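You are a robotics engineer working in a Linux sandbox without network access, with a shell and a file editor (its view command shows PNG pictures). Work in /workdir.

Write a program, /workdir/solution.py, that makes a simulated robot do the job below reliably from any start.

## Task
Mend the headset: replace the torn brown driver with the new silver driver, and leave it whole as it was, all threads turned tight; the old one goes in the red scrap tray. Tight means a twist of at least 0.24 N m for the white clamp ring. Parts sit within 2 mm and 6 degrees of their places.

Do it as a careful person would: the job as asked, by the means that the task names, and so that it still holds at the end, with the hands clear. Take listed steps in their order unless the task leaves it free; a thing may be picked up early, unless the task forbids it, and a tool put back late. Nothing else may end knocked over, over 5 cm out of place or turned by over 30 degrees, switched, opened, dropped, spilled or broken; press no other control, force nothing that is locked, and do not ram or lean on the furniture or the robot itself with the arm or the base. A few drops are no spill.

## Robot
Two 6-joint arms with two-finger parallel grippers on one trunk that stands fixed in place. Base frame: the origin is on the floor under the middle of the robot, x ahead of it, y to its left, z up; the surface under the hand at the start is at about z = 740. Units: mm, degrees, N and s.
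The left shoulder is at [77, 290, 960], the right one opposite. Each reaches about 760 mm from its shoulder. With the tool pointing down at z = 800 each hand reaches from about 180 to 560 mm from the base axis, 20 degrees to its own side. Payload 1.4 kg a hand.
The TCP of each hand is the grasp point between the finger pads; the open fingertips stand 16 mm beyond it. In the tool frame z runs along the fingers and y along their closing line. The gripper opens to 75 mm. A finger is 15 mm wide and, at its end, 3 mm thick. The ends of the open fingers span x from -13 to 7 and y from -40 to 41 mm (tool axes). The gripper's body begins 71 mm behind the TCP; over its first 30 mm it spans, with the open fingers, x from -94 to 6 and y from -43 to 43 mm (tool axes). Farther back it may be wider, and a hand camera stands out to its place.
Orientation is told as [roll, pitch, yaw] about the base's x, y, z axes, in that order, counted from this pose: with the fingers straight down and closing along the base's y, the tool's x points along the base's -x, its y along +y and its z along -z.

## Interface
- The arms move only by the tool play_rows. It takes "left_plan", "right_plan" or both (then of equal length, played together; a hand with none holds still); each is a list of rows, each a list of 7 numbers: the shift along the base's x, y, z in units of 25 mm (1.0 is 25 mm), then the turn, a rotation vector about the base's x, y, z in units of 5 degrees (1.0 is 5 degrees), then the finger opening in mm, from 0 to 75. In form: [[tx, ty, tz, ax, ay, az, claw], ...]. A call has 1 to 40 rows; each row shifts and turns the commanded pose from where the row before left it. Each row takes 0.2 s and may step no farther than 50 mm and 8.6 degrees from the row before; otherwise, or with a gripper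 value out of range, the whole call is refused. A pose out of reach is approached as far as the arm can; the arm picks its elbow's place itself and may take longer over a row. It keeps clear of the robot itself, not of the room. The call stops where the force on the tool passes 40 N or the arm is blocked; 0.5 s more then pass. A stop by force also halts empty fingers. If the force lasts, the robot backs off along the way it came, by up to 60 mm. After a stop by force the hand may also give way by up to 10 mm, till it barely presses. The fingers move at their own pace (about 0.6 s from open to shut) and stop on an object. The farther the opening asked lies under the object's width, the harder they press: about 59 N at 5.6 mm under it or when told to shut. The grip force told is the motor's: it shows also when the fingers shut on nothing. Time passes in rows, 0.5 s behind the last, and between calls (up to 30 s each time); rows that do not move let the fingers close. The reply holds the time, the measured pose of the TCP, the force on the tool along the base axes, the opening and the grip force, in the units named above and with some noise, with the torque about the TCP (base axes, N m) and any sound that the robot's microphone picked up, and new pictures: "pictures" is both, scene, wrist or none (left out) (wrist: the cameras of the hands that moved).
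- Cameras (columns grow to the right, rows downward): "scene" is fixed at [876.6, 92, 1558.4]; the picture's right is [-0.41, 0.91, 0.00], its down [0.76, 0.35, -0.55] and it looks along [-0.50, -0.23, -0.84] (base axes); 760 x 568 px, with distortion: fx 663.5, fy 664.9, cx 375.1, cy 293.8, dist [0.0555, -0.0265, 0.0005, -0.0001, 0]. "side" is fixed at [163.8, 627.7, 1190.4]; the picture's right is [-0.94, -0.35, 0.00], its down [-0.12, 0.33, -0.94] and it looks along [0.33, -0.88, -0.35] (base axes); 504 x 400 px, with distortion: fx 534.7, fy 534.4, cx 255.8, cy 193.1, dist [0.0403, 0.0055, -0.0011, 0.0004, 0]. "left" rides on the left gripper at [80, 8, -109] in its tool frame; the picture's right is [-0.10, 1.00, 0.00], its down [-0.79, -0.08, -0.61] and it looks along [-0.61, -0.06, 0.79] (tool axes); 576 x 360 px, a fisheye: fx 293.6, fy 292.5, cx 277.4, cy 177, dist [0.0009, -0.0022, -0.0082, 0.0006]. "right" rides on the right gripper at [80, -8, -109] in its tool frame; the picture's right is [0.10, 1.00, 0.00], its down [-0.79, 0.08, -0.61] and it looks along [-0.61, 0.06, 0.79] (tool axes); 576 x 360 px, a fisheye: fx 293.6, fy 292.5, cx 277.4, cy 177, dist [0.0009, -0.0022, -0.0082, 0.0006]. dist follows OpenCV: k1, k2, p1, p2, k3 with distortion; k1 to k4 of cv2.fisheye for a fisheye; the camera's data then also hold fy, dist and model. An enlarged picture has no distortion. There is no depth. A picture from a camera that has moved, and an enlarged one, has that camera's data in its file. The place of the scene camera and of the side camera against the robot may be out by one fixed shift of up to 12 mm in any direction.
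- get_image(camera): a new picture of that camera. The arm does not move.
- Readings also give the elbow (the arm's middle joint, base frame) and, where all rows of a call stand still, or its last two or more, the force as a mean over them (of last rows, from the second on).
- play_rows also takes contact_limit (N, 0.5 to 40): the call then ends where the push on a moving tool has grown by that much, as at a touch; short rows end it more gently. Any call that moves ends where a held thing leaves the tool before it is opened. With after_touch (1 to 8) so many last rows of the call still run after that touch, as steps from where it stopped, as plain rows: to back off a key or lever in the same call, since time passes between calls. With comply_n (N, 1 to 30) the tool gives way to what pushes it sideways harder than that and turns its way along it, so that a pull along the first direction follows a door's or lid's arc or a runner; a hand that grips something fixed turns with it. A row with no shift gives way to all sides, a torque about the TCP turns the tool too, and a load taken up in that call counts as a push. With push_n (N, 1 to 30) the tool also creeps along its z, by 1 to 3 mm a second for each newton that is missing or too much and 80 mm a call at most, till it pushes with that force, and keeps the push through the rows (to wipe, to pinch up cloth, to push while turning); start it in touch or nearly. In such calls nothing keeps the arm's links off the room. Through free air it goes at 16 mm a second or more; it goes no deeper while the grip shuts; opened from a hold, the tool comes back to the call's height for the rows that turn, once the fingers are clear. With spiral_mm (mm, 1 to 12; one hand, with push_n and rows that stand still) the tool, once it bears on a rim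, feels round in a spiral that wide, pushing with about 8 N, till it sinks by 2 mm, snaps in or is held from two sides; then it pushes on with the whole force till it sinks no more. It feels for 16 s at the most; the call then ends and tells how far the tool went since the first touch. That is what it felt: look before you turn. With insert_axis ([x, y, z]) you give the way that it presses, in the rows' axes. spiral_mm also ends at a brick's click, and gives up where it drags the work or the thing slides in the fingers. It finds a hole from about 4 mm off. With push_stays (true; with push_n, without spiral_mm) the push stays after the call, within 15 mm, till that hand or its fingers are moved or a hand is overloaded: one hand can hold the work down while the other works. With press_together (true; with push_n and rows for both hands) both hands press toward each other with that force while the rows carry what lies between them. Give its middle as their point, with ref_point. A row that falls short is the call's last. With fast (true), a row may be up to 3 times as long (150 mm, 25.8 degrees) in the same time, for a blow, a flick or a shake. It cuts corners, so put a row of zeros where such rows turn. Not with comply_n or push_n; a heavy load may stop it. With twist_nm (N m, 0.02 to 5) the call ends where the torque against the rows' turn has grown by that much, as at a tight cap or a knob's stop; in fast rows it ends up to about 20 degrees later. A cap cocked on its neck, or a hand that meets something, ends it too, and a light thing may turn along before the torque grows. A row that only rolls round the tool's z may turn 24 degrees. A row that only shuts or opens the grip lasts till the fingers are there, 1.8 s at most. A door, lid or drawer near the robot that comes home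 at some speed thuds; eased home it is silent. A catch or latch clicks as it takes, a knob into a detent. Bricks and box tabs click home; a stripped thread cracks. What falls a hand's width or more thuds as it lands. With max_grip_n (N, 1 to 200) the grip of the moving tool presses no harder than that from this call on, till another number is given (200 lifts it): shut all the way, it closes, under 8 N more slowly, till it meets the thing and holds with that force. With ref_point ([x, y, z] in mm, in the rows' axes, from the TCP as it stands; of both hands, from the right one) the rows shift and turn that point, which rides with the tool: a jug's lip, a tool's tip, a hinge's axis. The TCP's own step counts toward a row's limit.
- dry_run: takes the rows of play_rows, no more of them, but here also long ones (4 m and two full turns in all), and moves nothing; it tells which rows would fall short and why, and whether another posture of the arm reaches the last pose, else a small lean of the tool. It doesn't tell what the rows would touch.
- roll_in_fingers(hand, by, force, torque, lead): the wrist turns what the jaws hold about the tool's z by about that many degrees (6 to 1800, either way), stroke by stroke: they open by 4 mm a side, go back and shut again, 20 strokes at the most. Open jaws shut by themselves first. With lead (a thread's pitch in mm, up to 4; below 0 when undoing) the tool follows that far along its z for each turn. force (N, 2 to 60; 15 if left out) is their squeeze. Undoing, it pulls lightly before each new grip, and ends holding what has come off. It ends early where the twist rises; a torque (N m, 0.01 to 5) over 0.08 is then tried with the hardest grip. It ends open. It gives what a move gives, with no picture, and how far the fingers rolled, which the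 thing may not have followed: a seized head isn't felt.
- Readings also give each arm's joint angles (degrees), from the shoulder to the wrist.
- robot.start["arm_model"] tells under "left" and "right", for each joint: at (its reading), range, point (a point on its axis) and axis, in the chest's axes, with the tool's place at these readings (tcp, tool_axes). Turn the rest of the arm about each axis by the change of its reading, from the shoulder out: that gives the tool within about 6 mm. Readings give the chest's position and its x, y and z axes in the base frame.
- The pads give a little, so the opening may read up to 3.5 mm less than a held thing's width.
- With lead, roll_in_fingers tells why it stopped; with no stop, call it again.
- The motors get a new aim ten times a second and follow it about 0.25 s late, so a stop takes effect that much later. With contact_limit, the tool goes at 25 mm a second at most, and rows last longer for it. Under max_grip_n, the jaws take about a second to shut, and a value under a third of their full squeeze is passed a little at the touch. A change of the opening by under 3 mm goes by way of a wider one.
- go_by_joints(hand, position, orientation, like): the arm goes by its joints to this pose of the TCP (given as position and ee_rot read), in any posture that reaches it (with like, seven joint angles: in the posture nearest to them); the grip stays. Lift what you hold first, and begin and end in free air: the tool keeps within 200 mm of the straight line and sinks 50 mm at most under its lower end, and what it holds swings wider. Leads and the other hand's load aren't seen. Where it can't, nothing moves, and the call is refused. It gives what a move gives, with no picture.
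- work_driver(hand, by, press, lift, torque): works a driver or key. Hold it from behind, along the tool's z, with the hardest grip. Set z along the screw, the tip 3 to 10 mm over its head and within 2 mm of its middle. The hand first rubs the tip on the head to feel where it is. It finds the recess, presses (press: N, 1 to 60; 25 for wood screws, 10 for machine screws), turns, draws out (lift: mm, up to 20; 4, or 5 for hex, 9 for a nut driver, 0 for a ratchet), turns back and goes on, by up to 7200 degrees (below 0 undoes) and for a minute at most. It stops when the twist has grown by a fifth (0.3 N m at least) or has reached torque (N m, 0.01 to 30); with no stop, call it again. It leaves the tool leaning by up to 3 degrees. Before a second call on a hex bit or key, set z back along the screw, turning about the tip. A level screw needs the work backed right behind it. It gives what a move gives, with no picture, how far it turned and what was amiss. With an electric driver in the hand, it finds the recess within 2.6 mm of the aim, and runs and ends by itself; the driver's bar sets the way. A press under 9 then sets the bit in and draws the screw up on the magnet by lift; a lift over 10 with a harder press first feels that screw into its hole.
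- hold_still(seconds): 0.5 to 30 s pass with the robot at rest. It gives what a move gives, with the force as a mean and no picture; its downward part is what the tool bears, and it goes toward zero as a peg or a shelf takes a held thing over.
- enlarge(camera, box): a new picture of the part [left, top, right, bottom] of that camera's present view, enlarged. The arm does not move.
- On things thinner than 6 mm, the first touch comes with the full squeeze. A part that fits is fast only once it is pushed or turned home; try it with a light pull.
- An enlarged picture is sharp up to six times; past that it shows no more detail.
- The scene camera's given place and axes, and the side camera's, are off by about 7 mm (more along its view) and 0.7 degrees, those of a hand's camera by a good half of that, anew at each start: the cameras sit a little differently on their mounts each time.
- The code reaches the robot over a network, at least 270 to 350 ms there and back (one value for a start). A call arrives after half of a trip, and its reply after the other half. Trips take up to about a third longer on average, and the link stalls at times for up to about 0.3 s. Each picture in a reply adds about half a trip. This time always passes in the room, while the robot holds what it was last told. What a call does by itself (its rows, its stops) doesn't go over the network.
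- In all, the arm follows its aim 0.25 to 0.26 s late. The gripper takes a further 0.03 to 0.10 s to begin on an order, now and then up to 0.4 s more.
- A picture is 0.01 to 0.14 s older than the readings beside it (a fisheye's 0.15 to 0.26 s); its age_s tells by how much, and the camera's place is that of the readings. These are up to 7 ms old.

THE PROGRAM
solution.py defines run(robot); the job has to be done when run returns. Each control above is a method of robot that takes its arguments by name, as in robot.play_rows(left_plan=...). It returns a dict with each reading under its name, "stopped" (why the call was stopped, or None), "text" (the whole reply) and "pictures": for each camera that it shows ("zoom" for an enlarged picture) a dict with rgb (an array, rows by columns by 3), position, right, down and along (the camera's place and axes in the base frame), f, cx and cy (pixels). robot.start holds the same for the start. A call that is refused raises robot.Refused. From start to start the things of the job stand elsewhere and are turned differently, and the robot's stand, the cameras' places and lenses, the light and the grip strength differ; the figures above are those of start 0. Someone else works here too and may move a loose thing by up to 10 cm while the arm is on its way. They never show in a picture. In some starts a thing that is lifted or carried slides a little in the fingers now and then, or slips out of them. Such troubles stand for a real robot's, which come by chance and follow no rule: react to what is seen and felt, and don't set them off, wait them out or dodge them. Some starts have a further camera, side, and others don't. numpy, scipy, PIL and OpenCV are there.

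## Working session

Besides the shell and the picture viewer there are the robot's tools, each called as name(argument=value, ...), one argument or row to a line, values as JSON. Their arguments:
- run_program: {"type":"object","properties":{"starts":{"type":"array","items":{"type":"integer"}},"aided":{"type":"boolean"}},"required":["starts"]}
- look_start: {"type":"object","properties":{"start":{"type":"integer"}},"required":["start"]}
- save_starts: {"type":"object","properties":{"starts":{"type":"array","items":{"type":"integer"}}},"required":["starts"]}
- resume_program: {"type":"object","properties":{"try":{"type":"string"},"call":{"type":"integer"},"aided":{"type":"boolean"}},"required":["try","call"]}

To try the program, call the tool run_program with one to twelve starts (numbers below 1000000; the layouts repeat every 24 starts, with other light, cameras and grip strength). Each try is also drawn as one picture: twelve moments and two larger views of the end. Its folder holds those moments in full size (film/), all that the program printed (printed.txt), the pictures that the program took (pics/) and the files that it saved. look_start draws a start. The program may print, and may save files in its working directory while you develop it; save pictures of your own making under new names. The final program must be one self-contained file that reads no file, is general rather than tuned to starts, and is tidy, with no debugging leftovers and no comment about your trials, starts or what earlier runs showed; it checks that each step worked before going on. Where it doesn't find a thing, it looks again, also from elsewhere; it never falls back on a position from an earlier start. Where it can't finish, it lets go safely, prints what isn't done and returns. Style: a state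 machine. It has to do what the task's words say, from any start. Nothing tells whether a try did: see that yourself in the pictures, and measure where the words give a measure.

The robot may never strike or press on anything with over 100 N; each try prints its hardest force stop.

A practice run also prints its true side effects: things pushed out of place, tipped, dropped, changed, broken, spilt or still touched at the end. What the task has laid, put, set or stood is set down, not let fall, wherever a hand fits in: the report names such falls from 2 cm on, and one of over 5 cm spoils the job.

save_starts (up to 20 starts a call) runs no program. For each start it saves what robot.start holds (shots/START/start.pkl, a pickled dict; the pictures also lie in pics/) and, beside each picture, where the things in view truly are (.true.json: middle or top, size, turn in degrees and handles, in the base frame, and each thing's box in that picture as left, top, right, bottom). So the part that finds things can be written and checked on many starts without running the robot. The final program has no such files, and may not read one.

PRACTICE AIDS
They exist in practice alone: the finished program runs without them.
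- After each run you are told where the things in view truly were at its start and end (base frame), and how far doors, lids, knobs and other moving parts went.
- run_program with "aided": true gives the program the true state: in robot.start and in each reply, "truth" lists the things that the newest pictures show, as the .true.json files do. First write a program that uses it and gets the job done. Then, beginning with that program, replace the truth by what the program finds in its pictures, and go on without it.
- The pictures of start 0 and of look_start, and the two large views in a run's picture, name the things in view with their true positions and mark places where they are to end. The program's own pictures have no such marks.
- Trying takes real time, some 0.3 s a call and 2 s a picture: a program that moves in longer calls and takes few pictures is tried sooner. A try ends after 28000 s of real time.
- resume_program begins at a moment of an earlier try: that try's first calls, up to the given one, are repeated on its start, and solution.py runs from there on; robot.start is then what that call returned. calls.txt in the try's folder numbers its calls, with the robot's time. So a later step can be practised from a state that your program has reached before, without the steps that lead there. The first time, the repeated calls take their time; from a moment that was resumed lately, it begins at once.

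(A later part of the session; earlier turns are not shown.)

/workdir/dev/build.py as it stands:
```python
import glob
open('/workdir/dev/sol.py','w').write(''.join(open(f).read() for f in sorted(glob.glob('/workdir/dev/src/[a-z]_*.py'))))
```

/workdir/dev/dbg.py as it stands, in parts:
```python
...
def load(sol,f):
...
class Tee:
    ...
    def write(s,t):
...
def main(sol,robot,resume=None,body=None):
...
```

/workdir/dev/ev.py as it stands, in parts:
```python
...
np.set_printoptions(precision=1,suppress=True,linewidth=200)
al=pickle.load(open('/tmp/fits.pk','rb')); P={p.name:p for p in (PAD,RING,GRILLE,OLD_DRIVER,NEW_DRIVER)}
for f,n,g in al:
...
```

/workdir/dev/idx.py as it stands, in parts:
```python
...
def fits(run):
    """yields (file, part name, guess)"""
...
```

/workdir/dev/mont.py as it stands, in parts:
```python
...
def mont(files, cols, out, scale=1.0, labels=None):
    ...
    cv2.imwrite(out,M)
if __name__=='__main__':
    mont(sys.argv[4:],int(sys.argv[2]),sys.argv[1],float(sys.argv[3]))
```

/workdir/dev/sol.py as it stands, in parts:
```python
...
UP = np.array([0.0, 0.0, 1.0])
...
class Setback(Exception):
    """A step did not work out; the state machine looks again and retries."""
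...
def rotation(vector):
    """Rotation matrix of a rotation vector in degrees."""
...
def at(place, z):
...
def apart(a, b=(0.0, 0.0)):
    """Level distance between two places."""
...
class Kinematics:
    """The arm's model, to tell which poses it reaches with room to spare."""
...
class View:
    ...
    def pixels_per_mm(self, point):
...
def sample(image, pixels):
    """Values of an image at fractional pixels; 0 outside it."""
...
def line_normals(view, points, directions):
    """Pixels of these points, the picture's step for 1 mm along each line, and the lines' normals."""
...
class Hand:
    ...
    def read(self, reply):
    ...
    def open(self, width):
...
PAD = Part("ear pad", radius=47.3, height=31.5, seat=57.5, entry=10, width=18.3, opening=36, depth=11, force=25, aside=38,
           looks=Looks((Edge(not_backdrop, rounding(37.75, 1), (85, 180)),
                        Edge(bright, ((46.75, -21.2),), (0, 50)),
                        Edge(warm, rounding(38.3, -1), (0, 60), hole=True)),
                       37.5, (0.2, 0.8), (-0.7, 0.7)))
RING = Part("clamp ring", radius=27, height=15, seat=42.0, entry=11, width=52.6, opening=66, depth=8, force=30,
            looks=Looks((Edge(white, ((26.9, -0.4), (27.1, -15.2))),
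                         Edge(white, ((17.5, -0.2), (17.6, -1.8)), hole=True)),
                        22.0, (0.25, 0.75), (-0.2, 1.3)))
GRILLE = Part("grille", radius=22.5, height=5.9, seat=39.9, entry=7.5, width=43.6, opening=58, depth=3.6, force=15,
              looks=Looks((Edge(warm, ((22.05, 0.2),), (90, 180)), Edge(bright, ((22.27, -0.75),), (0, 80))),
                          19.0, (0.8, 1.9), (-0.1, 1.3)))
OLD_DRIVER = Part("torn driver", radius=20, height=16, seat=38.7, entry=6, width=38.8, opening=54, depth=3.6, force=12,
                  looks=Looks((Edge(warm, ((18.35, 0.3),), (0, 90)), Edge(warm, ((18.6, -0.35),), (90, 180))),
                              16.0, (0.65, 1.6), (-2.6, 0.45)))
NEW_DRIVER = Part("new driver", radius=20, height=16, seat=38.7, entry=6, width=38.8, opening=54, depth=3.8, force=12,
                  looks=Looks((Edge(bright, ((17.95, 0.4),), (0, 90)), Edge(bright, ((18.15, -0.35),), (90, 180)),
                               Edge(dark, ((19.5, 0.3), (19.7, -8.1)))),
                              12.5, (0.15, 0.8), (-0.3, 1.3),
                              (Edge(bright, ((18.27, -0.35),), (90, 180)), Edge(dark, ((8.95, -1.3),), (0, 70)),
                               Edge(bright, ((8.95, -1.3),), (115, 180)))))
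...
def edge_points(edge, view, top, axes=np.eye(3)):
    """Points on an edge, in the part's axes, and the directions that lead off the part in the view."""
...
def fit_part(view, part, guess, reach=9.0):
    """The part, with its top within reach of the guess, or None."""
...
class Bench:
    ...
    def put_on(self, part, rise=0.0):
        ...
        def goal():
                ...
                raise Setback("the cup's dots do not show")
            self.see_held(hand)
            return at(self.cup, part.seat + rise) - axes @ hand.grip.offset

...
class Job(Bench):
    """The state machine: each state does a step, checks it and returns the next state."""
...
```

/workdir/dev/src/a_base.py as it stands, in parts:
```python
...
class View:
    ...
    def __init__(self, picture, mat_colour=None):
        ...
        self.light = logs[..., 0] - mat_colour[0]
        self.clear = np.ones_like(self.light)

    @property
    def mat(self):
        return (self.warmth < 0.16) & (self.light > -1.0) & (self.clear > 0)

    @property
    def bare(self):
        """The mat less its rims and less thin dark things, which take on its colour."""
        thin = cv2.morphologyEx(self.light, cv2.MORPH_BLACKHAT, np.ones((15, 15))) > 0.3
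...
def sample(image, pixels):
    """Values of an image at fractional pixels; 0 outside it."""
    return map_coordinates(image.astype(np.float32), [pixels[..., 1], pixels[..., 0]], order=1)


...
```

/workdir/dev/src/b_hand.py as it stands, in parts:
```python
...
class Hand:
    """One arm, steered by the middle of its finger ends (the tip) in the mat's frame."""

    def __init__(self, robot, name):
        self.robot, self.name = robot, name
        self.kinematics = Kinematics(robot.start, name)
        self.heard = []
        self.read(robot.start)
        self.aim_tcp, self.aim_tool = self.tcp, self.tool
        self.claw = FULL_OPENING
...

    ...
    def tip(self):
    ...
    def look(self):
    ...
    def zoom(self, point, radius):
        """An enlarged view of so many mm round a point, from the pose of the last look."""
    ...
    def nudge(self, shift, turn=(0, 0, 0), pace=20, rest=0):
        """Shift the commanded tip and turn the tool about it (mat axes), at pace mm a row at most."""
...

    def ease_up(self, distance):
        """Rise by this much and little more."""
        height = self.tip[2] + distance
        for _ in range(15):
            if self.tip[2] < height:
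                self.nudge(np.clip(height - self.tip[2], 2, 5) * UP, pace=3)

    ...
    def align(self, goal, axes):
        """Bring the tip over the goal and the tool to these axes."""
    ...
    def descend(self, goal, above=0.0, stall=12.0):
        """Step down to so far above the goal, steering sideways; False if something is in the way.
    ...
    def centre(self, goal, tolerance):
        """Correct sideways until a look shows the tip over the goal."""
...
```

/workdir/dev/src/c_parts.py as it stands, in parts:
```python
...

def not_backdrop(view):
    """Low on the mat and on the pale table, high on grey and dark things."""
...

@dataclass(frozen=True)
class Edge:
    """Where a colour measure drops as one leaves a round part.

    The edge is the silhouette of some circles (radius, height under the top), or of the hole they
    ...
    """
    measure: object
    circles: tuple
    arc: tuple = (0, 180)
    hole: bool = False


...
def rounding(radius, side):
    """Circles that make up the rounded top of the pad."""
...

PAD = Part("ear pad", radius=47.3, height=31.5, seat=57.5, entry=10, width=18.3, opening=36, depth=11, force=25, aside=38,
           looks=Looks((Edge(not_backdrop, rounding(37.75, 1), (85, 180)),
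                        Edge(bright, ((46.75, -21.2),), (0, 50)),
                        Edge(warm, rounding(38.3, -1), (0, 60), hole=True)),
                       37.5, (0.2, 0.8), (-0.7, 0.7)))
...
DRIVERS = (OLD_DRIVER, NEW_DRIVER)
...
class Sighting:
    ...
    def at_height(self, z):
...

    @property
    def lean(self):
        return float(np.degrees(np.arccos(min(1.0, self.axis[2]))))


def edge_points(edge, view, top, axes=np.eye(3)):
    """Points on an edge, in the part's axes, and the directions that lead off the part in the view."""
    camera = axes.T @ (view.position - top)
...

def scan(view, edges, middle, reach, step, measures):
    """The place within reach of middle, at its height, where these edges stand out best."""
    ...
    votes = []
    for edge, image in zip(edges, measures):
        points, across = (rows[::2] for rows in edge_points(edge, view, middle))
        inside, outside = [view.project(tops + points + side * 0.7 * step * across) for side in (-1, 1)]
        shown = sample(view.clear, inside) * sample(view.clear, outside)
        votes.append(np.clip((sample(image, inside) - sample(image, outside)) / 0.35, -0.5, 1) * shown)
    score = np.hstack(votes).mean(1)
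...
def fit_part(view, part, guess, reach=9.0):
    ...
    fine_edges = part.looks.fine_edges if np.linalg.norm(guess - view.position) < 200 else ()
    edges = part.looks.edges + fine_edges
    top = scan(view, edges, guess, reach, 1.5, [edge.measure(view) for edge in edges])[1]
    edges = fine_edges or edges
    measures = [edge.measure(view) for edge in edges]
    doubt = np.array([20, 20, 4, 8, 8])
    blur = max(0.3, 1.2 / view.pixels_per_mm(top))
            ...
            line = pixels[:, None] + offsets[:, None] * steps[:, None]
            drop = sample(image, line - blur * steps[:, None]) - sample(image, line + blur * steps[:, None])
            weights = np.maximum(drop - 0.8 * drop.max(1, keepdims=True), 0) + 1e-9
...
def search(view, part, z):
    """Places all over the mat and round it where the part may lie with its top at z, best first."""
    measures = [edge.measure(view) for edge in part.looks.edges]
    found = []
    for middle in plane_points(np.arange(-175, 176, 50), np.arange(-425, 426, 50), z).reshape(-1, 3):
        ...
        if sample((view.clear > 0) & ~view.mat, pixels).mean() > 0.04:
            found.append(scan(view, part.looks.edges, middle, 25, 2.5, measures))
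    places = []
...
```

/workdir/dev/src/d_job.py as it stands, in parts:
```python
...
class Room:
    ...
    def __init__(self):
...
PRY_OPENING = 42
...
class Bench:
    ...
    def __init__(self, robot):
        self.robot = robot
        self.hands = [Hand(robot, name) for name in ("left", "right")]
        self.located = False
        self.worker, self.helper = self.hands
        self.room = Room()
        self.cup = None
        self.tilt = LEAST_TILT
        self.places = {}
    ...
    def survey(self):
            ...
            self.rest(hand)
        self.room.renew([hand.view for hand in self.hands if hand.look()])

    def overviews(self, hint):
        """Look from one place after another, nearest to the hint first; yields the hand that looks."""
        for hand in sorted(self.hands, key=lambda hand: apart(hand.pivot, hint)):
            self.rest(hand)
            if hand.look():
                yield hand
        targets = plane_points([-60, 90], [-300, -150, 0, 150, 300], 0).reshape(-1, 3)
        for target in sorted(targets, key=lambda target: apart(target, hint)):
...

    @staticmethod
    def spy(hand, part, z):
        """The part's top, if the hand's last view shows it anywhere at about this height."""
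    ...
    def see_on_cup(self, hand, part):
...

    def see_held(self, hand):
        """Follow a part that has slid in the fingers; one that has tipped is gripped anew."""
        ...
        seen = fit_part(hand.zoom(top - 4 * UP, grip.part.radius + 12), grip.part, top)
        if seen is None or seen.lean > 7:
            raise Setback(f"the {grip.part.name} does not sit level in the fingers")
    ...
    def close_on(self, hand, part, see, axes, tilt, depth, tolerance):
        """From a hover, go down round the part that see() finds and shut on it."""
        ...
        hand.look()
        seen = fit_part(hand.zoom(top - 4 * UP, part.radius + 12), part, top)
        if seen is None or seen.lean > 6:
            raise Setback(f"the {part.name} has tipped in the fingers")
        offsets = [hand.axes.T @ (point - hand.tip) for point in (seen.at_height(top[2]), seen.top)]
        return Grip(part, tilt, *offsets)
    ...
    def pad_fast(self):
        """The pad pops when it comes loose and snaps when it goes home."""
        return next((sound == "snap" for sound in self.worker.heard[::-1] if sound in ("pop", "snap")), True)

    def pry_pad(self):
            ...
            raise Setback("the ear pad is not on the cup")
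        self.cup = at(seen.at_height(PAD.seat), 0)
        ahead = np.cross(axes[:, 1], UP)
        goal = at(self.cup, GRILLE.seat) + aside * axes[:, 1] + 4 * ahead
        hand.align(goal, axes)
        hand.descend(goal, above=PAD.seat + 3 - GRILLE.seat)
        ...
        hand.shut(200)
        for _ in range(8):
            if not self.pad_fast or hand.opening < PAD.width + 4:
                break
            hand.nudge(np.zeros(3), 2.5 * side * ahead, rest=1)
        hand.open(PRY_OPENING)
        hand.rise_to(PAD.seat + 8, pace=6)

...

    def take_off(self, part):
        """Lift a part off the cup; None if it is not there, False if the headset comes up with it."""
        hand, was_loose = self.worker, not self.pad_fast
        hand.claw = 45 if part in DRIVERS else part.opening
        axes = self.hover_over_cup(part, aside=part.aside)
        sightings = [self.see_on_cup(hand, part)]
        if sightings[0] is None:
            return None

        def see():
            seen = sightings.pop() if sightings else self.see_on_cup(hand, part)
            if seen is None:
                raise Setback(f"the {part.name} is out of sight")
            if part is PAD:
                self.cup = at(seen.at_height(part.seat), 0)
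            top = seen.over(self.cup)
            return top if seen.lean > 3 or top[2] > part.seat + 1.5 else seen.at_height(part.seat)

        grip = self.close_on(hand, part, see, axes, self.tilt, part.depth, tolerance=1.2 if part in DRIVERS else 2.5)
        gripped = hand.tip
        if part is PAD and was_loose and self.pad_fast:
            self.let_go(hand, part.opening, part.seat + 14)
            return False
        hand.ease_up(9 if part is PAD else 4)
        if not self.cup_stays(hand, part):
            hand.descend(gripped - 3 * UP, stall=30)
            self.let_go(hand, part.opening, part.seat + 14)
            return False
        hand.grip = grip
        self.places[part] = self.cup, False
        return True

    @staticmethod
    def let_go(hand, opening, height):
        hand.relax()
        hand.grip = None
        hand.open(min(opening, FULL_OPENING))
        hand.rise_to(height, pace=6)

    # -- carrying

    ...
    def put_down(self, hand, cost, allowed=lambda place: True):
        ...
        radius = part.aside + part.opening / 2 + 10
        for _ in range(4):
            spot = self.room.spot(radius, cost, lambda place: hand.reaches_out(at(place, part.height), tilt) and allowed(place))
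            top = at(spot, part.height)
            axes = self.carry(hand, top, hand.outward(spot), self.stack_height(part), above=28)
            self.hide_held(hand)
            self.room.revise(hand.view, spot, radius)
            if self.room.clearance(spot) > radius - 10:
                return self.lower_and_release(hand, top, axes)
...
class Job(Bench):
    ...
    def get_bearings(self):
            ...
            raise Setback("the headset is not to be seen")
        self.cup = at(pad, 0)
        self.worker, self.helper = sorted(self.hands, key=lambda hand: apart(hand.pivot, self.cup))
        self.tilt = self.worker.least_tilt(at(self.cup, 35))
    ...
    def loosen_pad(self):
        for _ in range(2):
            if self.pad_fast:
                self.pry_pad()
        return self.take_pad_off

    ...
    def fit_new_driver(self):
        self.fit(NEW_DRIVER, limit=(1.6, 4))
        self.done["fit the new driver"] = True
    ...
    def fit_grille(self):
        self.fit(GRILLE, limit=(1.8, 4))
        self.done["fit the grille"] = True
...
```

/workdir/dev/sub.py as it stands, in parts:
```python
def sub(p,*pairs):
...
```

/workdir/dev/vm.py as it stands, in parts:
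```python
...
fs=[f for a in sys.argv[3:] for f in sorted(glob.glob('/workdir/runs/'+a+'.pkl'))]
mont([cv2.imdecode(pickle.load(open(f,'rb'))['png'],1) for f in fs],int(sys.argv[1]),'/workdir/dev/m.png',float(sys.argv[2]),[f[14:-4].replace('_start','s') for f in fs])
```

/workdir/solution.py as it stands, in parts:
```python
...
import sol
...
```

```bash
cd /workdir/dev; cat > ov2.py <<'E'
import sol,dbg,pickle,sys,numpy as np,cv2
from sol import *
from mont import mont
def draw(v,part,top,axis=UP,edges=None):
    im=v.rgb[:,:,::-1].copy(); ax=rotation(np.degrees(np.cross(UP,axis)))
    for e in edges or part.looks.edges:
        image=e.measure(v); p,ac=edge_points(e,v,top,ax); px,st,_=line_normals(v,top+p@ax.T,ac@ax.T); blur=max(0.3,1.2/v.pixels_per_mm(top))
        o=np.linspace(-1.3,1.3,41); line=px[:,None]+o[:,None]*st[:,None]; d=sample(image,line-blur*st[:,None])-sample(image,line+blur*st[:,None])
        for q,dd in zip(px,d):
            good=dd.max()>.1 and abs(o[dd.argmax()])<.43; cv2.circle(im,tuple(int(x) for x in q),2,(0,255,0) if good else (0,0,255) if dd.max()>.1 else (255,0,255),-1)
    return im
if __name__=='__main__':
    al=pickle.load(open('/tmp/fits.pk','rb')); P={p.name:p for p in (PAD,RING,GRILLE,OLD_DRIVER,NEW_DRIVER)}; ims=[];names=[]
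    for f,n,g in al:
        if any(k in f for k in sys.argv[3:]):
            v=dbg.load(sol,f); s=fit_part(v,P[n],g); ims.append(draw(v,P[n],s.top if s else g,s.axis if s else UP)); names.append(f[14:-4])
    mont(ims,int(sys.argv[1]),'/workdir/dev/m.png',float(sys.argv[2]),names)
E
python3 ov2.py 3 0.7 038_start9/v0017 038_start5/v0017 038_start5/v0013 037_start4/v0044 038_start9/v0196 038_start0/v1179
```

```text
(no output)
```

View /workdir/dev/m.png

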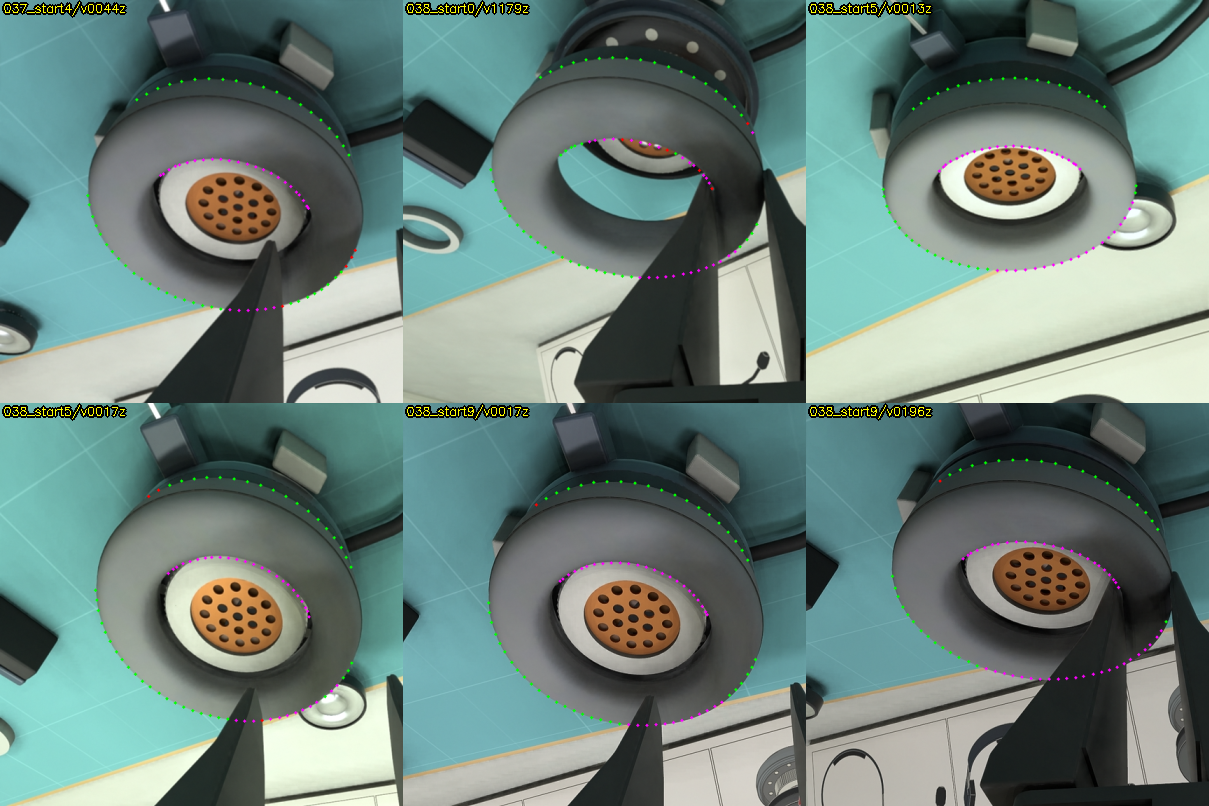

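```bash
cd /workdir/dev; python3 - <<'E'
from sub import *
import re
P='src/c_parts.py'
between(P,'def not_backdrop(view):','@dataclass(frozen=True)\nclass Edge:','')
sub(P,('''    """Where a colour measure drops as one leaves a round part.
''','''    """Where one of some colour measures drops as one leaves a round part.
'''),('''    measure: object
    circles: tuple
    arc: tuple = (0, 180)
    hole: bool = False
''','''    measures: tuple
    circles: tuple
    arc: tuple = (0, 180)
    hole: bool = False

    def drop(self, view, inside, outside):
        images = [view.measured(measure) for measure in self.measures]
        return np.max([sample(image, inside) - sample(image, outside) for image in images], axis=0)
'''),
('Edge(not_backdrop,','Edge((warm, dark),'),('Edge(warm, rounding(38.3','Edge((warm, dark), rounding(38.3'),
('def scan(view, edges, middle, reach, step, measures):','def scan(view, edges, middle, reach, step):'),
('''    for edge, image in zip(edges, measures):
        points, across = (rows''','''    for edge in edges:
        points, across = (rows'''),
('np.clip((sample(image, inside) - sample(image, outside)) / 0.35, -0.5, 1)','np.clip(edge.drop(view, inside, outside) / 0.35, -0.5, 1)'),
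('''    edges = part.looks.edges + fine_edges
    top = scan(view, edges, guess, reach, 1.5, [edge.measure(view) for edge in edges])[1]
    edges = fine_edges or edges
    measures = [edge.measure(view) for edge in edges]
''','''    top = scan(view, part.looks.edges + fine_edges, guess, reach, 1.5)[1]
'''),
('''        for edge, image in zip(edges, measures):
            points, across = edge_points(edge, view, place, axes)''','''        for edge in fine_edges or part.looks.edges:
            points, across = edge_points(edge, view, place, axes)'''),
('drop = sample(image, line - blur * steps[:, None]) - sample(image, line + blur * steps[:, None])','drop = edge.drop(view, line - blur * steps[:, None], line + blur * steps[:, None])'),
('''    measures = [edge.measure(view) for edge in part.looks.edges]
    found = []''','''    found = []'''),('25, 2.5, measures))','25, 2.5))'))
s=open(P).read(); s=re.sub(r'Edge\((warm|bright|dark|white),',r'Edge((\1,),',s); open(P,'w').write(s)
sub('src/a_base.py',('''        self.clear = np.ones_like(self.light)

''','''        self.clear = np.ones_like(self.light)
        self.images = {}

    def measured(self, measure):
        if measure not in self.images:
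            self.images[measure] = measure(self)
        return self.images[measure]

'''),('map_coordinates(image.astype(np.float32), [','map_coordinates(np.asarray(image, np.float32), ['))
sub('ov2.py',('image=e.measure(v); ',''),('d=sample(image,line-blur*st[:,None])-sample(image,line+blur*st[:,None])','d=e.drop(v,line-blur*st[:,None],line+blur*st[:,None])'))
E
python3 build.py;  python3 ev.py 'ear pad' | cut -c1-110| awk 'NR%3==0 || /None/ || /q=0.[0-7]/'; cat t2.py | head -50
```

```text
037s0/v0044z el=48 w=40 [62.4 30.1 58.5] d [ 0.3 -0.5  0.3] lean=0.1 q=0.95 
037s4/v0013z el=43 w=75 [62.5 30.  57.5] d [-0.7  1.1  1.7] lean=0.3 q=0.95 
037s4/v0044z el=44 w=41 [63.9 29.5 58.5] d [-1.1  0.8  0.2] lean=0.2 q=0.93 
037s4/v0080z el=39 w=18 [64.4 31.9 57.5] d [-0.4  0.7 -0.2] lean=0.3 q=0.96 
037s4/v0121z el=49 w=42 [64.4 31.9 58.5] d [ 4.  -0.7  4.4] lean=1.2 q=0.67 
037s4/v0162z el=48 w=42 [72.  24.5 58.5] d [-8.1  4.5 -0.9] lean=0.2 q=0.86 
037s4/v0204z el=38 w=18 [65.  28.4 57.5] d [-0.9  1.   1. ] lean=0.2 q=0.96 
038s0/v0043z el=48 w=36 [62.4 30.3 58.5] d [ 1.7 -1.4  0.3] lean=0.3 q=0.96 
038s0/v1146z el=51 w=36 [-84.9 124.7  31.5] None 
038s0/v1155z el=51 w=36 [-90.3 172.9  31.5] d [ 0.1 -0.  -0.1] lean=0.4 q=0.99 
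038s0/v1179z el=39 w=18 [63.5 26.3 90.8] d [ 0.2 -0.2 -0.1] lean=0.7 q=0.90 
038s0/v1219z el=50 w=75 [64.  28.6 58.5] d [ 0.2  0.2 -0.3] lean=1.2 q=0.78 
038s2/v0013z el=46 w=75 [62.5 32.5 57.5] d [ 0.7 -2.7 -0.1] lean=0.8 q=0.94 
038s2/v0046z el=46 w=37 [62.4 28.5 58.5] d [-0.   1.2  0.1] lean=0.3 q=0.86 
038s5/v0017z el=50 w=42 [63.2 30.2 58.5] d [-0.9  0.3 -0.8] lean=0.3 q=0.87 
038s5/v0055z el=40 w=18 [63.3 28.4 57.5] d [ 0.3  0.4 -0.2] lean=0.2 q=0.92 
038s5/v0093z el=48 w=42 [63.3 28.4 58.5] d [ 4.7 -3.7  5.1] lean=3.1 q=0.70 
038s5/v0137z el=48 w=42 [71.6 19.  58.5] d [-5.1  5.3  4.7] lean=1.0 q=0.64 
038s5/v0159z el=48 w=42 [71.9 18.6 58.5] d [-5.4  5.6  4.6] lean=1.0 q=0.63 
038s5/v0204z el=48 w=42 [72.3 18.6 58.5] d [-8.1  7.7  5.4] lean=2.2 q=0.83 
038s5/v0227z el=47 w=42 [71.9 18.4 58.5] d [-5.4  5.8  4.6] lean=1.0 q=0.61 
038s9/v0013z el=36 w=75 [57.5 32.5 57.5] d [ 3.2 -0.9  2.3] lean=0.8 q=0.78 
038s9/v0017z el=48 w=42 [63.2 30.3 58.5] d [-0.8  0.3 -0.8] lean=0.4 q=0.95 
038s9/v0069z el=43 w=37 [63.7 29.  58.5] d [-0.3 -0.  -0.9] lean=0.2 q=0.99 
038s9/v0153z el=47 w=43 [64.  31.7 58.5] d [-0.1 -0.6 -0.7] lean=0.2 q=0.93 
038s9/v0196z el=39 w=18 [65.5 30.  57.5] d [-0.8  1.   1.4] lean=0.5 q=0.93 
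from ov import *
cases=[(old('019_start0/a'),GRILLE,[62,30,39.4]),(old('019_start0/b'),GRILLE,[62,30,39.4]),(old('023_start0/a'),GRILLE,[52,311,5.9]),(old('023_start0/b'),GRILLE,[52,311,5.9]),(old('023_start0/f'),GRILLE,[62,30,39.4]),
(old('019_start0/e'),OLD_DRIVER,[62,30,38.7]),(old('019_start0/f'),OLD_DRIVER,[62,30,38.7]),
(old('023_start0/g'),RING,[53,229,15]),(old('023_start0/h'),RING,[53,229,15]),(old('023_start0/j'),RING,[62,30,45.5]),(old('010_start0/a'),RING,[62,30,44]),
(old('027_start0/a'),PAD,[-44,253,29]),(old('027_start0/b'),PAD,[-44,253,29]),(old('027_start0/j'),PAD,[62,30,55]),(new('028_start9/v0059z'),PAD,[62,30,55]),(new('028_start4/v0063z'),PAD,[62,30,55]),(new('028_start2/v0062z'),PAD,[62,30,55]),
(new('028_start2/v0012z'),NEW_DRIVER,[54,-259,16]),(new('028_start2/v0026z'),NEW_DRIVER,[54,-259,16]),(new('028_start4/v0012z'),NEW_DRIVER,[118,-172,16]),(new('028_start4/v0032z'),NEW_DRIVER,[118,-172,16]),(new('028_start9/v0012z'),NEW_DRIVER,[132,-199,16]),(new('028_start9/v0028z'),NEW_DRIVER,[132,-199,16]),(new('028_start5/v0012z'),NEW_DRIVER,[147,33,16])]
ims=[]
for v,p,g in cases:
    t=time.time(); s=fit_part(v,p,g); f=fit_part(v,p,g,free=True); c=fit_cup(v,np.array([62,30,0.]))
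    print(p.name,g,fmt(s),'|',fmt(f),'| cup',c,f'{time.time()-t:.1f}'); ims.append(cv2.resize(draw(v,p,s),(400,400)))
mont(ims,6,'m.png',.7)
```

```bash
cd /workdir/dev; python3 - <<'E'
from sub import *
H='src/b_hand.py'; J='src/d_job.py'
sub(H,('''    def __init__(self, robot, name):
        self.robot, self.name = robot, name
        self.kinematics = Kinematics(robot.start, name)
        self.heard = []
''','''    def __init__(self, robot, name, heard):
        self.robot, self.name, self.heard = robot, name, heard
        self.kinematics = Kinematics(robot.start, name)
'''),('''    def ease_up(self, distance):
        """Rise by this much and little more."""
        height = self.tip[2] + distance
        for _ in range(15):
            if self.tip[2] < height:
''','''    def ease_up(self, distance, until=lambda: False):
        """Rise by this much and little more."""
        height = self.tip[2] + distance
        for _ in range(15):
            if self.tip[2] < height and not until():
'''),
('''    @property
    def pivot(self):''','''    @property
    def ahead(self):
        """The level direction at right angles to the fingers' closing line."""
        return np.cross(self.axes[:, 1], UP)

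    @property
    def pivot(self):'''))
sub('src/c_parts.py',('seat=57.5, entry=10','seat=57.7, entry=10'))
sub(J,('''        self.hands = [Hand(robot, name) for name in ("left", "right")]
''','''        self.heard = []
        self.hands = [Hand(robot, name, self.heard) for name in ("left", "right")]
'''),('        self.cup = None\n','        self.cup = self.nest = None\n'),
('in self.worker.heard[::-1] if','in self.heard[::-1] if'),
('if seen is None or seen.lean > 7:','if seen is None or seen.lean > 4.5:'),
('''        seen = fit_part(hand.zoom(top - 4 * UP, part.radius + 12), part, top)
        if seen is None or seen.lean > 6:
            raise Setback(f"the {part.name} has tipped in the fingers")
''','''        seen = fit_part(hand.zoom(top - 4 * UP, part.radius + 12), part, top)
        if seen is None:
            raise Setback(f"the {part.name} has moved in the fingers")
'''),
('''        self.cup = at(seen.at_height(PAD.seat), 0)
        ahead = np.cross(axes[:, 1], UP)
        goal = at(self.cup, GRILLE.seat) + aside * axes[:, 1] + 4 * ahead
''','''        self.cup = at(seen.top, 0)
        if seen.top[2] > PAD.seat + 3:
            return
        goal = at(self.cup, GRILLE.seat) + aside * axes[:, 1] + 4 * hand.ahead
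'''),
('''        for _ in range(8):
            if not self.pad_fast or hand.opening < PAD.width + 4:
                break
            hand.nudge(np.zeros(3), 2.5 * side * ahead, rest=1)
        hand.open(PRY_OPENING)
''','''        for _ in range(4):
            was_fast = self.pad_fast
            hand.nudge(np.zeros(3), 5 * side * hand.ahead, rest=1)
            if not was_fast or hand.opening < PAD.width + 4:
                break
        hand.open(PRY_OPENING)
'''))
between(J,'    def take_off(self, part):','    @staticmethod\n    def let_go','''    def take_off(self, part):
        """Lift a part off the cup; None if it is not there, False if it does not come."""
        hand, was_loose = self.worker, not self.pad_fast
        hand.claw = 45 if part in DRIVERS else part.opening
        axes = self.hover_over_cup(part, aside=part.aside)
        sightings = [self.see_on_cup(hand, part)]
        if sightings[0] is None:
            return None

        def see():
            seen = sightings.pop() if sightings else self.see_on_cup(hand, part)
            if seen is None:
                raise Setback(f"the {part.name} is out of sight")
            if part is PAD:
                self.cup = at(seen.top, 0)
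            seated = part is not PAD and seen.lean < 4 and apart(seen.at_height(part.seat), self.cup) < 1.5
            return seen.at_height(part.seat) if seated else seen.top

        def snapped():
            return part is PAD and was_loose and self.pad_fast

        hand.grip = self.close_on(hand, part, see, axes, self.tilt, part.depth, tolerance=1.2 if part in DRIVERS else 2.5)
        self.places[part] = self.cup, False
        gripped = hand.tip
        if part is PAD:
            hand.nudge(2 * UP, -3 * hand.ahead)
        hand.ease_up(7 if part is PAD else 4, until=snapped)
        if not snapped() and self.cup_stays(hand, part):
            return True
        if part is PAD:
            hand.look()
            self.see_held(hand, most_lean=20)
            gripped = at(self.nest, PAD.seat) - axes @ hand.grip.offset
            hand.align(gripped, axes)
            hand.centre(gripped, 1.5)
        hand.descend(gripped - 2 * UP, stall=20)
        self.let_go(hand, part.opening, part.seat + 14)
        return False

''')
sub(J,('    def see_held(self, hand):','    def see_held(self, hand, most_lean=4.5):'),('seen.lean > 4.5:','seen.lean > most_lean:'),
('''            hand.look()
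            if hand.centre(aim, 1.0):
                hand.descend(aim, stall=5)
                if hand.tip[2] < aim[2] + (6 if part is PAD else 2.8):
                    self.places[part] = self.cup, False
                    return self.let_go(hand, part.width + (20 if part is PAD else 9), part.seat + rise + 16)
''','''            hand.look()
            hand.centre(aim, 1.5 if part is PAD else 0.8)
            hand.descend(aim, stall=5)
            hand.look()
            miss = hand.tip - goal()
            if apart(miss) < (4 if part is PAD else 1.6) and miss[2] < (6 if part is PAD else 2.4):
                self.places[part] = self.cup, False
                return self.let_go(hand, part.width + (20 if part is PAD else 9), part.seat + rise + 16)
'''),
('        self.cup = at(pad, 0)\n','        self.cup = self.nest = at(pad, 0)\n'),
('''        for _ in range(2):
            if self.pad_fast:
                self.pry_pad()
''','''        for _ in range(4):
            if self.pad_fast:
                self.pry_pad()
'''),('limit=(1.6, 4))','limit=(1.6, 3.5))'),('limit=(1.8, 4))','limit=(2.0, 2.5))'))
E
grep -n "nest" src/d_job.py; sed -n '/def pry_pad/,/def cup_stays/p' src/d_job.py
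```

```text
93:        self.cup = self.nest = None
330:        """Whether the cup has stayed in its nest now that the part is lifted."""
371:            gripped = at(self.nest, PAD.seat) - axes @ hand.grip.offset
627:        self.cup = self.nest = at(pad, 0)
    def pry_pad(self):
        """Lever the pad out of its snap, which holds more than the headset weighs.

        One fingertip stands inside the clamp ring and keeps the cup down.  The other finger grips
        the pad's outside and lifts it as the hand rolls towards the headband.
        """
        hand = self.worker
        hand.claw = PRY_OPENING
        side = np.sign(self.cup @ attitude(hand.outward(self.cup), 0)[:, 1])
        aside = side * (PAD.radius + RING_HOLE) / 2
        axes = self.hover_over_cup(PAD, aside=aside)
        seen = self.see_on_cup(hand, PAD)
        if seen is None:
            raise Setback("the ear pad is not on the cup")
        self.cup = at(seen.top, 0)
        if seen.top[2] > PAD.seat + 3:
            return
        goal = at(self.cup, GRILLE.seat) + aside * axes[:, 1] + 4 * hand.ahead
        hand.align(goal, axes)
        hand.descend(goal, above=PAD.seat + 3 - GRILLE.seat)
        hand.look()
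        hand.centre(goal, 2)
        hand.descend(goal, stall=4)
        if hand.tip[2] > RING.seat + 2:
            raise Setback("the fingers do not get round the ear pad")
        hand.nudge(-12 * UP, pace=4)
        hand.shut(200)
        for _ in range(4):
            was_fast = self.pad_fast
            hand.nudge(np.zeros(3), 5 * side * hand.ahead, rest=1)
            if not was_fast or hand.opening < PAD.width + 4:
                break
        hand.open(PRY_OPENING)
        hand.rise_to(PAD.seat + 8, pace=6)

    def cup_stays(self, hand, part):
```

```bash
cd /workdir/dev; python3 - <<'E'
from sub import *
J='src/d_job.py'
sub(J,('        self.cup = self.nest = at(pad, 0)\n','        self.cup = at(pad, 0)\n'),
('''        self.cup = at(seen.top, 0)
        if seen.top[2] > PAD.seat + 3:
''','''        self.cup = at(seen.top, 0)
        self.nest = self.cup if self.nest is None else self.nest
        if seen.top[2] > PAD.seat + 3:
'''),
('        hand.grip = self.close_on(hand, part, see, axes, self.tilt, part.depth, tolerance=1.2','        grip = self.close_on(hand, part, see, axes, self.tilt, part.depth, tolerance=1.2'),
('''        if not snapped() and self.cup_stays(hand, part):
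            return True
''','''        if not snapped() and self.cup_stays(hand, part):
            hand.grip = grip
            return True
'''),
('''            self.see_held(hand, most_lean=20)
            gripped = at(self.nest, PAD.seat) - axes @ hand.grip.offset
''','''            self.see_held(hand, grip, most_lean=20)
            gripped = at(self.nest, PAD.seat) - axes @ grip.offset
'''),
('''    def see_held(self, hand, most_lean=4.5):
        """Follow a part that has slid in the fingers; one that has tipped is gripped anew."""
        grip = hand.grip
''','''    @staticmethod
    def see_held(hand, grip, most_lean=4.5):
        """Follow a part that has slid in the fingers; one that has tipped is gripped anew."""
'''),('            self.see_held(hand)\n','            self.see_held(hand, hand.grip)\n'))
E
python3 build.py; python3 -m pyflakes sol.py 2>/dev/null; cat > wrap.py <<'E'
import sys; sys.path.insert(0,'/workdir/dev')
import sol,dbg
sol.Job.TRIES=5
def run(robot): dbg.main(sol,robot)
E
cp wrap.py ../solution.py
```

```text
(no output)
```

run_program(
  starts=[29,38,27,40,47,26],
)

```text
start 29: the program ran to its end; ended at 690 s after 458 calls; force stops 0; side effects: none; picture: runs/040_start29/film.png
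truly, at the start (base frame, mm): new silver driver middle [582.0, 148.0, 760.0], turned 102.0 degrees; copper grille middle [497.0, 145.0, 789.0], turned -90.0 degrees; white clamp ring middle [497.0, 145.0, 787.0], turned -90.0 degrees; grey ear pad middle [497.0, 145.0, 793.0], turned -90.0 degrees; torn brown driver middle [497.0, 145.0, 783.0], turned -90.0 degrees; scrap top [395.0, -165.0, 756.0], turned -90.0 degrees; one-ear headset middle [437.0, 148.0, 768.0], turned -90.0 degrees; teal work board middle [435.0, 115.0, 756.0], turned -90.0 degrees; red scrap tray middle [395.0, -165.0, 763.0], turned -90.0 degrees
truly, at the end (base frame, mm): new silver driver middle [582.0, 148.0, 760.0], turned 102.0 degrees; copper grille middle [496.0, 145.0, 789.0], turned -90.0 degrees; white clamp ring middle [498.0, 144.0, 791.0], turned -71.0 degrees; grey ear pad middle [359.0, 223.0, 767.0], turned -83.0 degrees; torn brown driver middle [495.0, 145.0, 783.0], turned -90.0 degrees; scrap top [395.0, -165.0, 756.0], turned -90.0 degrees; red scrap tray middle [395.0, -165.0, 763.0], turned -90.0 degrees; one-ear headset middle [435.0, 147.0, 768.0], turned -89.0 degrees; teal work board middle [435.0, 115.0, 756.0], turned -90.0 degrees
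get bearings
loosen pad
take pad off
unscrew ring
take ring off
unscrew ring
take ring off
unscrew ring
  setback: the left arm was stopped: stopped in row 14 (left hand): the held thing left the tool; the commanded pose is now the measured one
unscrew ring
  setback: the left arm was stopped: stopped in row 17 (left hand): the held thing left the tool; the commanded pose is now the measured one
unscrew ring
take ring off
Giving up at: unscrew ring
Not done: take the torn driver out; put the torn driver in the tray; fit the new driver; fit the grille; tighten the clamp ring; fit the ear pad

start 38: the program ran to its end; ended at 1508 s after 1034 calls; force stops 0; side effects: hs frame was pushed out of place; picture: runs/040_start38/film.png
truly, at the start (base frame, mm): new silver driver middle [598.0, -195.0, 760.0], turned -2.0 degrees; copper grille middle [547.0, 95.0, 789.0], turned -90.0 degrees; white clamp ring middle [547.0, 95.0, 787.0], turned -90.0 degrees; grey ear pad middle [547.0, 95.0, 793.0], turned -90.0 degrees; torn brown driver middle [547.0, 95.0, 783.0], turned -90.0 degrees; scrap top [445.0, -215.0, 756.0], turned -90.0 degrees; red scrap tray middle [445.0, -215.0, 763.0], turned -90.0 degrees; one-ear headset middle [487.0, 98.0, 768.0], turned -90.0 degrees; teal work board middle [485.0, 65.0, 756.0], turned -90.0 degrees
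truly, at the end (base frame, mm): new silver driver middle [541.0, 366.0, 783.0], turned 71.0 degrees; copper grille middle [541.0, 366.0, 789.0], turned -64.0 degrees; white clamp ring middle [540.0, 366.0, 790.0], turned 18.0 degrees; grey ear pad middle [331.0, 358.0, 767.0], turned -61.0 degrees; torn brown driver middle [447.0, -216.0, 764.0], turned -136.0 degrees; scrap top [445.0, -215.0, 756.0], turned -90.0 degrees; one-ear headset middle [486.0, 341.0, 768.0], turned -63.0 degrees; red scrap tray middle [445.0, -215.0, 763.0], turned -90.0 degrees; teal work board middle [485.0, 65.0, 756.0], turned -90.0 degrees
get bearings
loosen pad
take pad off
unscrew ring
take ring off
take grille off
take old driver out
scrap old driver
check tray
fit new driver
  setback: the fingers sit too deep or too high on the driver
fit new driver
  setback: the fingers sit too deep or too high on the driver
fit new driver
  setback: the fingers sit too deep or too high on the driver
fit new driver
fit grille
  setback: the cup's dots do not show
fit grille
set ring on
  setback: the cup's dots do not show
  setback: no spot stays free for the clamp ring
  setback: there is no free spot within reach
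  setback: there is no free spot within reach
set ring on
  setback: the clamp ring is no longer where it was
  setback: there is no free spot within reach
  setback: there is no free spot within reach
  setback: there is no free spot within reach
set ring on
  setback: the clamp ring is no longer where it was
  setback: the clamp ring has slipped
  setback: the clamp ring has slipped
  setback: the clamp ring has slipped
set ring on
  setback: the clamp ring is no longer where it was
  setback: the clamp ring has slipped
  setback: the clamp ring has slipped
  setback: the clamp ring has slipped
  setback: the right arm was stopped: out of reach
  setback: the right arm was stopped: out of reach
set ring on
  setback: the left hand does not see the mat's grid
  setback: the clamp ring has slipped
  setback: the clamp ring has slipped
  setback: the clamp ring has slipped
Giving up at: set ring on
Not done: tighten the clamp ring; fit the ear pad

start 27: the program ran to its end; ended at 595 s after 397 calls; force stops 0; side effects: none; picture: runs/040_start27/film.png
truly, at the start (base frame, mm): new silver driver middle [506.0, 17.0, 760.0], turned 38.0 degrees; copper grille middle [547.0, 195.0, 789.0], turned -90.0 degrees; white clamp ring middle [547.0, 195.0, 787.0], turned -90.0 degrees; grey ear pad middle [547.0, 195.0, 793.0], turned -90.0 degrees; torn brown driver middle [547.0, 195.0, 783.0], turned -90.0 degrees; scrap top [445.0, -115.0, 756.0], turned -90.0 degrees; red scrap tray middle [445.0, -115.0, 763.0], turned -90.0 degrees; one-ear headset middle [487.0, 198.0, 768.0], turned -90.0 degrees; teal work board middle [485.0, 165.0, 756.0], turned -90.0 degrees
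truly, at the end (base frame, mm): new silver driver middle [506.0, 17.0, 760.0], turned 38.0 degrees; copper grille middle [546.0, 194.0, 789.0], turned -88.0 degrees; white clamp ring middle [546.0, 195.0, 790.0], turned 133.0 degrees; grey ear pad middle [401.0, 273.0, 767.0], turned -81.0 degrees; torn brown driver middle [546.0, 195.0, 783.0], turned -86.0 degrees; scrap top [445.0, -115.0, 756.0], turned -90.0 degrees; red scrap tray middle [445.0, -115.0, 763.0], turned -90.0 degrees; one-ear headset middle [486.0, 197.0, 768.0], turned -90.0 degrees; teal work board middle [485.0, 165.0, 756.0], turned -90.0 degrees
get bearings
loosen pad
  setback: the left arm was stopped: out of reach
loosen pad
take pad off
unscrew ring
take ring off
unscrew ring
  setback: the left arm was stopped: stopped in row 15 (left hand): the held thing left the tool; the commanded pose is now the measured one
unscrew ring
  setback: the left arm was stopped: stopped in row 15 (left hand): the held thing left the tool; the commanded pose is now the measured one
unscrew ring
  setback: the left arm was stopped: stopped in row 16 (left hand): the held thing left the tool; the commanded pose is now the measured one
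unscrew ring
take ring off
Giving up at: unscrew ring
Not done: take the torn driver out; put the torn driver in the tray; fit the new driver; fit the grille; tighten the clamp ring; fit the ear pad

start 40: the program ran to its end; ended at 45 s after 25 calls; force stops 0; side effects: none; picture: runs/040_start40/film.png
truly, at the start (base frame, mm): new silver driver middle [636.0, -190.0, 760.0], turned 117.0 degrees; copper grille middle [547.0, 95.0, 789.0], turned -90.0 degrees; white clamp ring middle [547.0, 95.0, 787.0], turned -90.0 degrees; grey ear pad middle [547.0, 95.0, 793.0], turned -90.0 degrees; torn brown driver middle [547.0, 95.0, 783.0], turned -90.0 degrees; scrap top [472.0, -158.0, 756.0], turned 10.0 degrees; red scrap tray middle [472.0, -158.0, 763.0], turned 10.0 degrees; teal work board middle [485.0, 65.0, 756.0], turned -90.0 degrees; one-ear headset middle [487.0, 98.0, 768.0], turned -90.0 degrees
truly, at the end (base frame, mm): new silver driver middle [636.0, -190.0, 760.0], turned 117.0 degrees; copper grille middle [547.0, 95.0, 789.0], turned -90.0 degrees; white clamp ring middle [547.0, 95.0, 787.0], turned -90.0 degrees; grey ear pad middle [547.0, 95.0, 793.0], turned -90.0 degrees; torn brown driver middle [547.0, 95.0, 783.0], turned -90.0 degrees; scrap top [472.0, -158.0, 756.0], turned 10.0 degrees; red scrap tray middle [472.0, -158.0, 763.0], turned 10.0 degrees; one-ear headset middle [487.0, 98.0, 768.0], turned -90.0 degrees; teal work board middle [485.0, 65.0, 756.0], turned -90.0 degrees
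get bearings
loosen pad
  setback: the left arm was stopped: out of reach
loosen pad
  setback: the left arm was stopped: stopped in row 2 (left hand): the arm was blocked; the commanded pose is now the measured one
loosen pad
  setback: the left arm was stopped: out of reach
loosen pad
  setback: the left arm was stopped: out of reach
loosen pad
  setback: the left arm was stopped: out of reach
Giving up at: loosen pad
  setback: the left arm was stopped: stopped in row 15 (left hand): the arm was blocked; the commanded pose is now the measured one
Not done: take the torn driver out; put the torn driver in the tray; fit the new driver; fit the grille; tighten the clamp ring; fit the ear pad

start 47: the program ran to its end; ended at 65 s after 39 calls; force stops 0; side effects: none; picture: runs/040_start47/film.png
truly, at the start (base frame, mm): new silver driver middle [539.0, -29.0, 760.0], turned 68.0 degrees; copper grille middle [547.0, 145.0, 789.0], turned -90.0 degrees; white clamp ring middle [547.0, 145.0, 787.0], turned -90.0 degrees; grey ear pad middle [547.0, 145.0, 793.0], turned -90.0 degrees; torn brown driver middle [547.0, 145.0, 783.0], turned -90.0 degrees; scrap top [523.0, -137.0, 756.0], turned 147.0 degrees; one-ear headset middle [487.0, 147.0, 768.0], turned -90.0 degrees; teal work board middle [485.0, 115.0, 756.0], turned -90.0 degrees; red scrap tray middle [523.0, -137.0, 763.0], turned 147.0 degrees
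truly, at the end (base frame, mm): new silver driver middle [539.0, -29.0, 760.0], turned 68.0 degrees; copper grille middle [547.0, 145.0, 789.0], turned -90.0 degrees; white clamp ring middle [547.0, 145.0, 787.0], turned -90.0 degrees; grey ear pad middle [547.0, 145.0, 793.0], turned -90.0 degrees; torn brown driver middle [547.0, 145.0, 783.0], turned -90.0 degrees; scrap top [523.0, -137.0, 756.0], turned 147.0 degrees; red scrap tray middle [523.0, -137.0, 763.0], turned 147.0 degrees; one-ear headset middle [487.0, 147.0, 768.0], turned -90.0 degrees; teal work board middle [485.0, 115.0, 756.0], turned -90.0 degrees
get bearings
loosen pad
  setback: the ear pad is not on the cup
loosen pad
  setback: the ear pad is not on the cup
loosen pad
  setback: the ear pad is not on the cup
loosen pad
  setback: the ear pad is not on the cup
loosen pad
  setback: the ear pad is not on the cup
Giving up at: loosen pad
Not done: take the torn driver out; put the torn driver in the tray; fit the new driver; fit the grille; tighten the clamp ring; fit the ear pad

start 26: the program ran to its end; ended at 576 s after 349 calls; force stops 0; side effects: none; picture: runs/040_start26/film.png
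truly, at the start (base frame, mm): new silver driver middle [624.0, -74.0, 760.0], turned 151.0 degrees; copper grille middle [426.0, 136.0, 789.0], turned -45.0 degrees; white clamp ring middle [426.0, 136.0, 787.0], turned -45.0 degrees; grey ear pad middle [426.0, 136.0, 793.0], turned -45.0 degrees; torn brown driver middle [426.0, 136.0, 783.0], turned -45.0 degrees; scrap top [573.0, -156.0, 756.0], turned -45.0 degrees; one-ear headset middle [382.0, 95.0, 768.0], turned -45.0 degrees; teal work board middle [403.0, 71.0, 756.0], turned -45.0 degrees; red scrap tray middle [573.0, -156.0, 763.0], turned -45.0 degrees; headset leaflet middle [720.0, 227.0, 873.0], turned -36.0 degrees
truly, at the end (base frame, mm): new silver driver middle [624.0, -74.0, 760.0], turned 151.0 degrees; copper grille middle [424.0, 133.0, 789.0], turned -46.0 degrees; white clamp ring middle [424.0, 134.0, 790.0], turned 17.0 degrees; grey ear pad middle [302.0, 268.0, 767.0], turned -29.0 degrees; torn brown driver middle [424.0, 134.0, 783.0], turned -46.0 degrees; scrap top [573.0, -156.0, 756.0], turned -45.0 degrees; one-ear headset middle [380.0, 94.0, 768.0], turned -45.0 degrees; teal work board middle [403.0, 71.0, 756.0], turned -45.0 degrees; red scrap tray middle [573.0, -156.0, 763.0], turned -45.0 degrees
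get bearings
loosen pad
take pad off
unscrew ring
take ring off
unscrew ring
  setback: the left arm was stopped: stopped in row 14 (left hand): the held thing left the tool; the commanded pose is now the measured one
unscrew ring
  setback: the left arm was stopped: stopped in row 18 (left hand): the held thing left the tool; the commanded pose is now the measured one
unscrew ring
  setback: the left arm was stopped: stopped in row 17 (left hand): the held thing left the tool; the commanded pose is now the measured one
unscrew ring
  setback: the left arm was stopped: stopped in row 17 (left hand): the held thing left the tool; the commanded pose is now the measured one
Giving up at: unscrew ring
Not done: take the torn driver out; put the torn driver in the tray; fit the new driver; fit the grille; tighten the clamp ring; fit the ear pad
```

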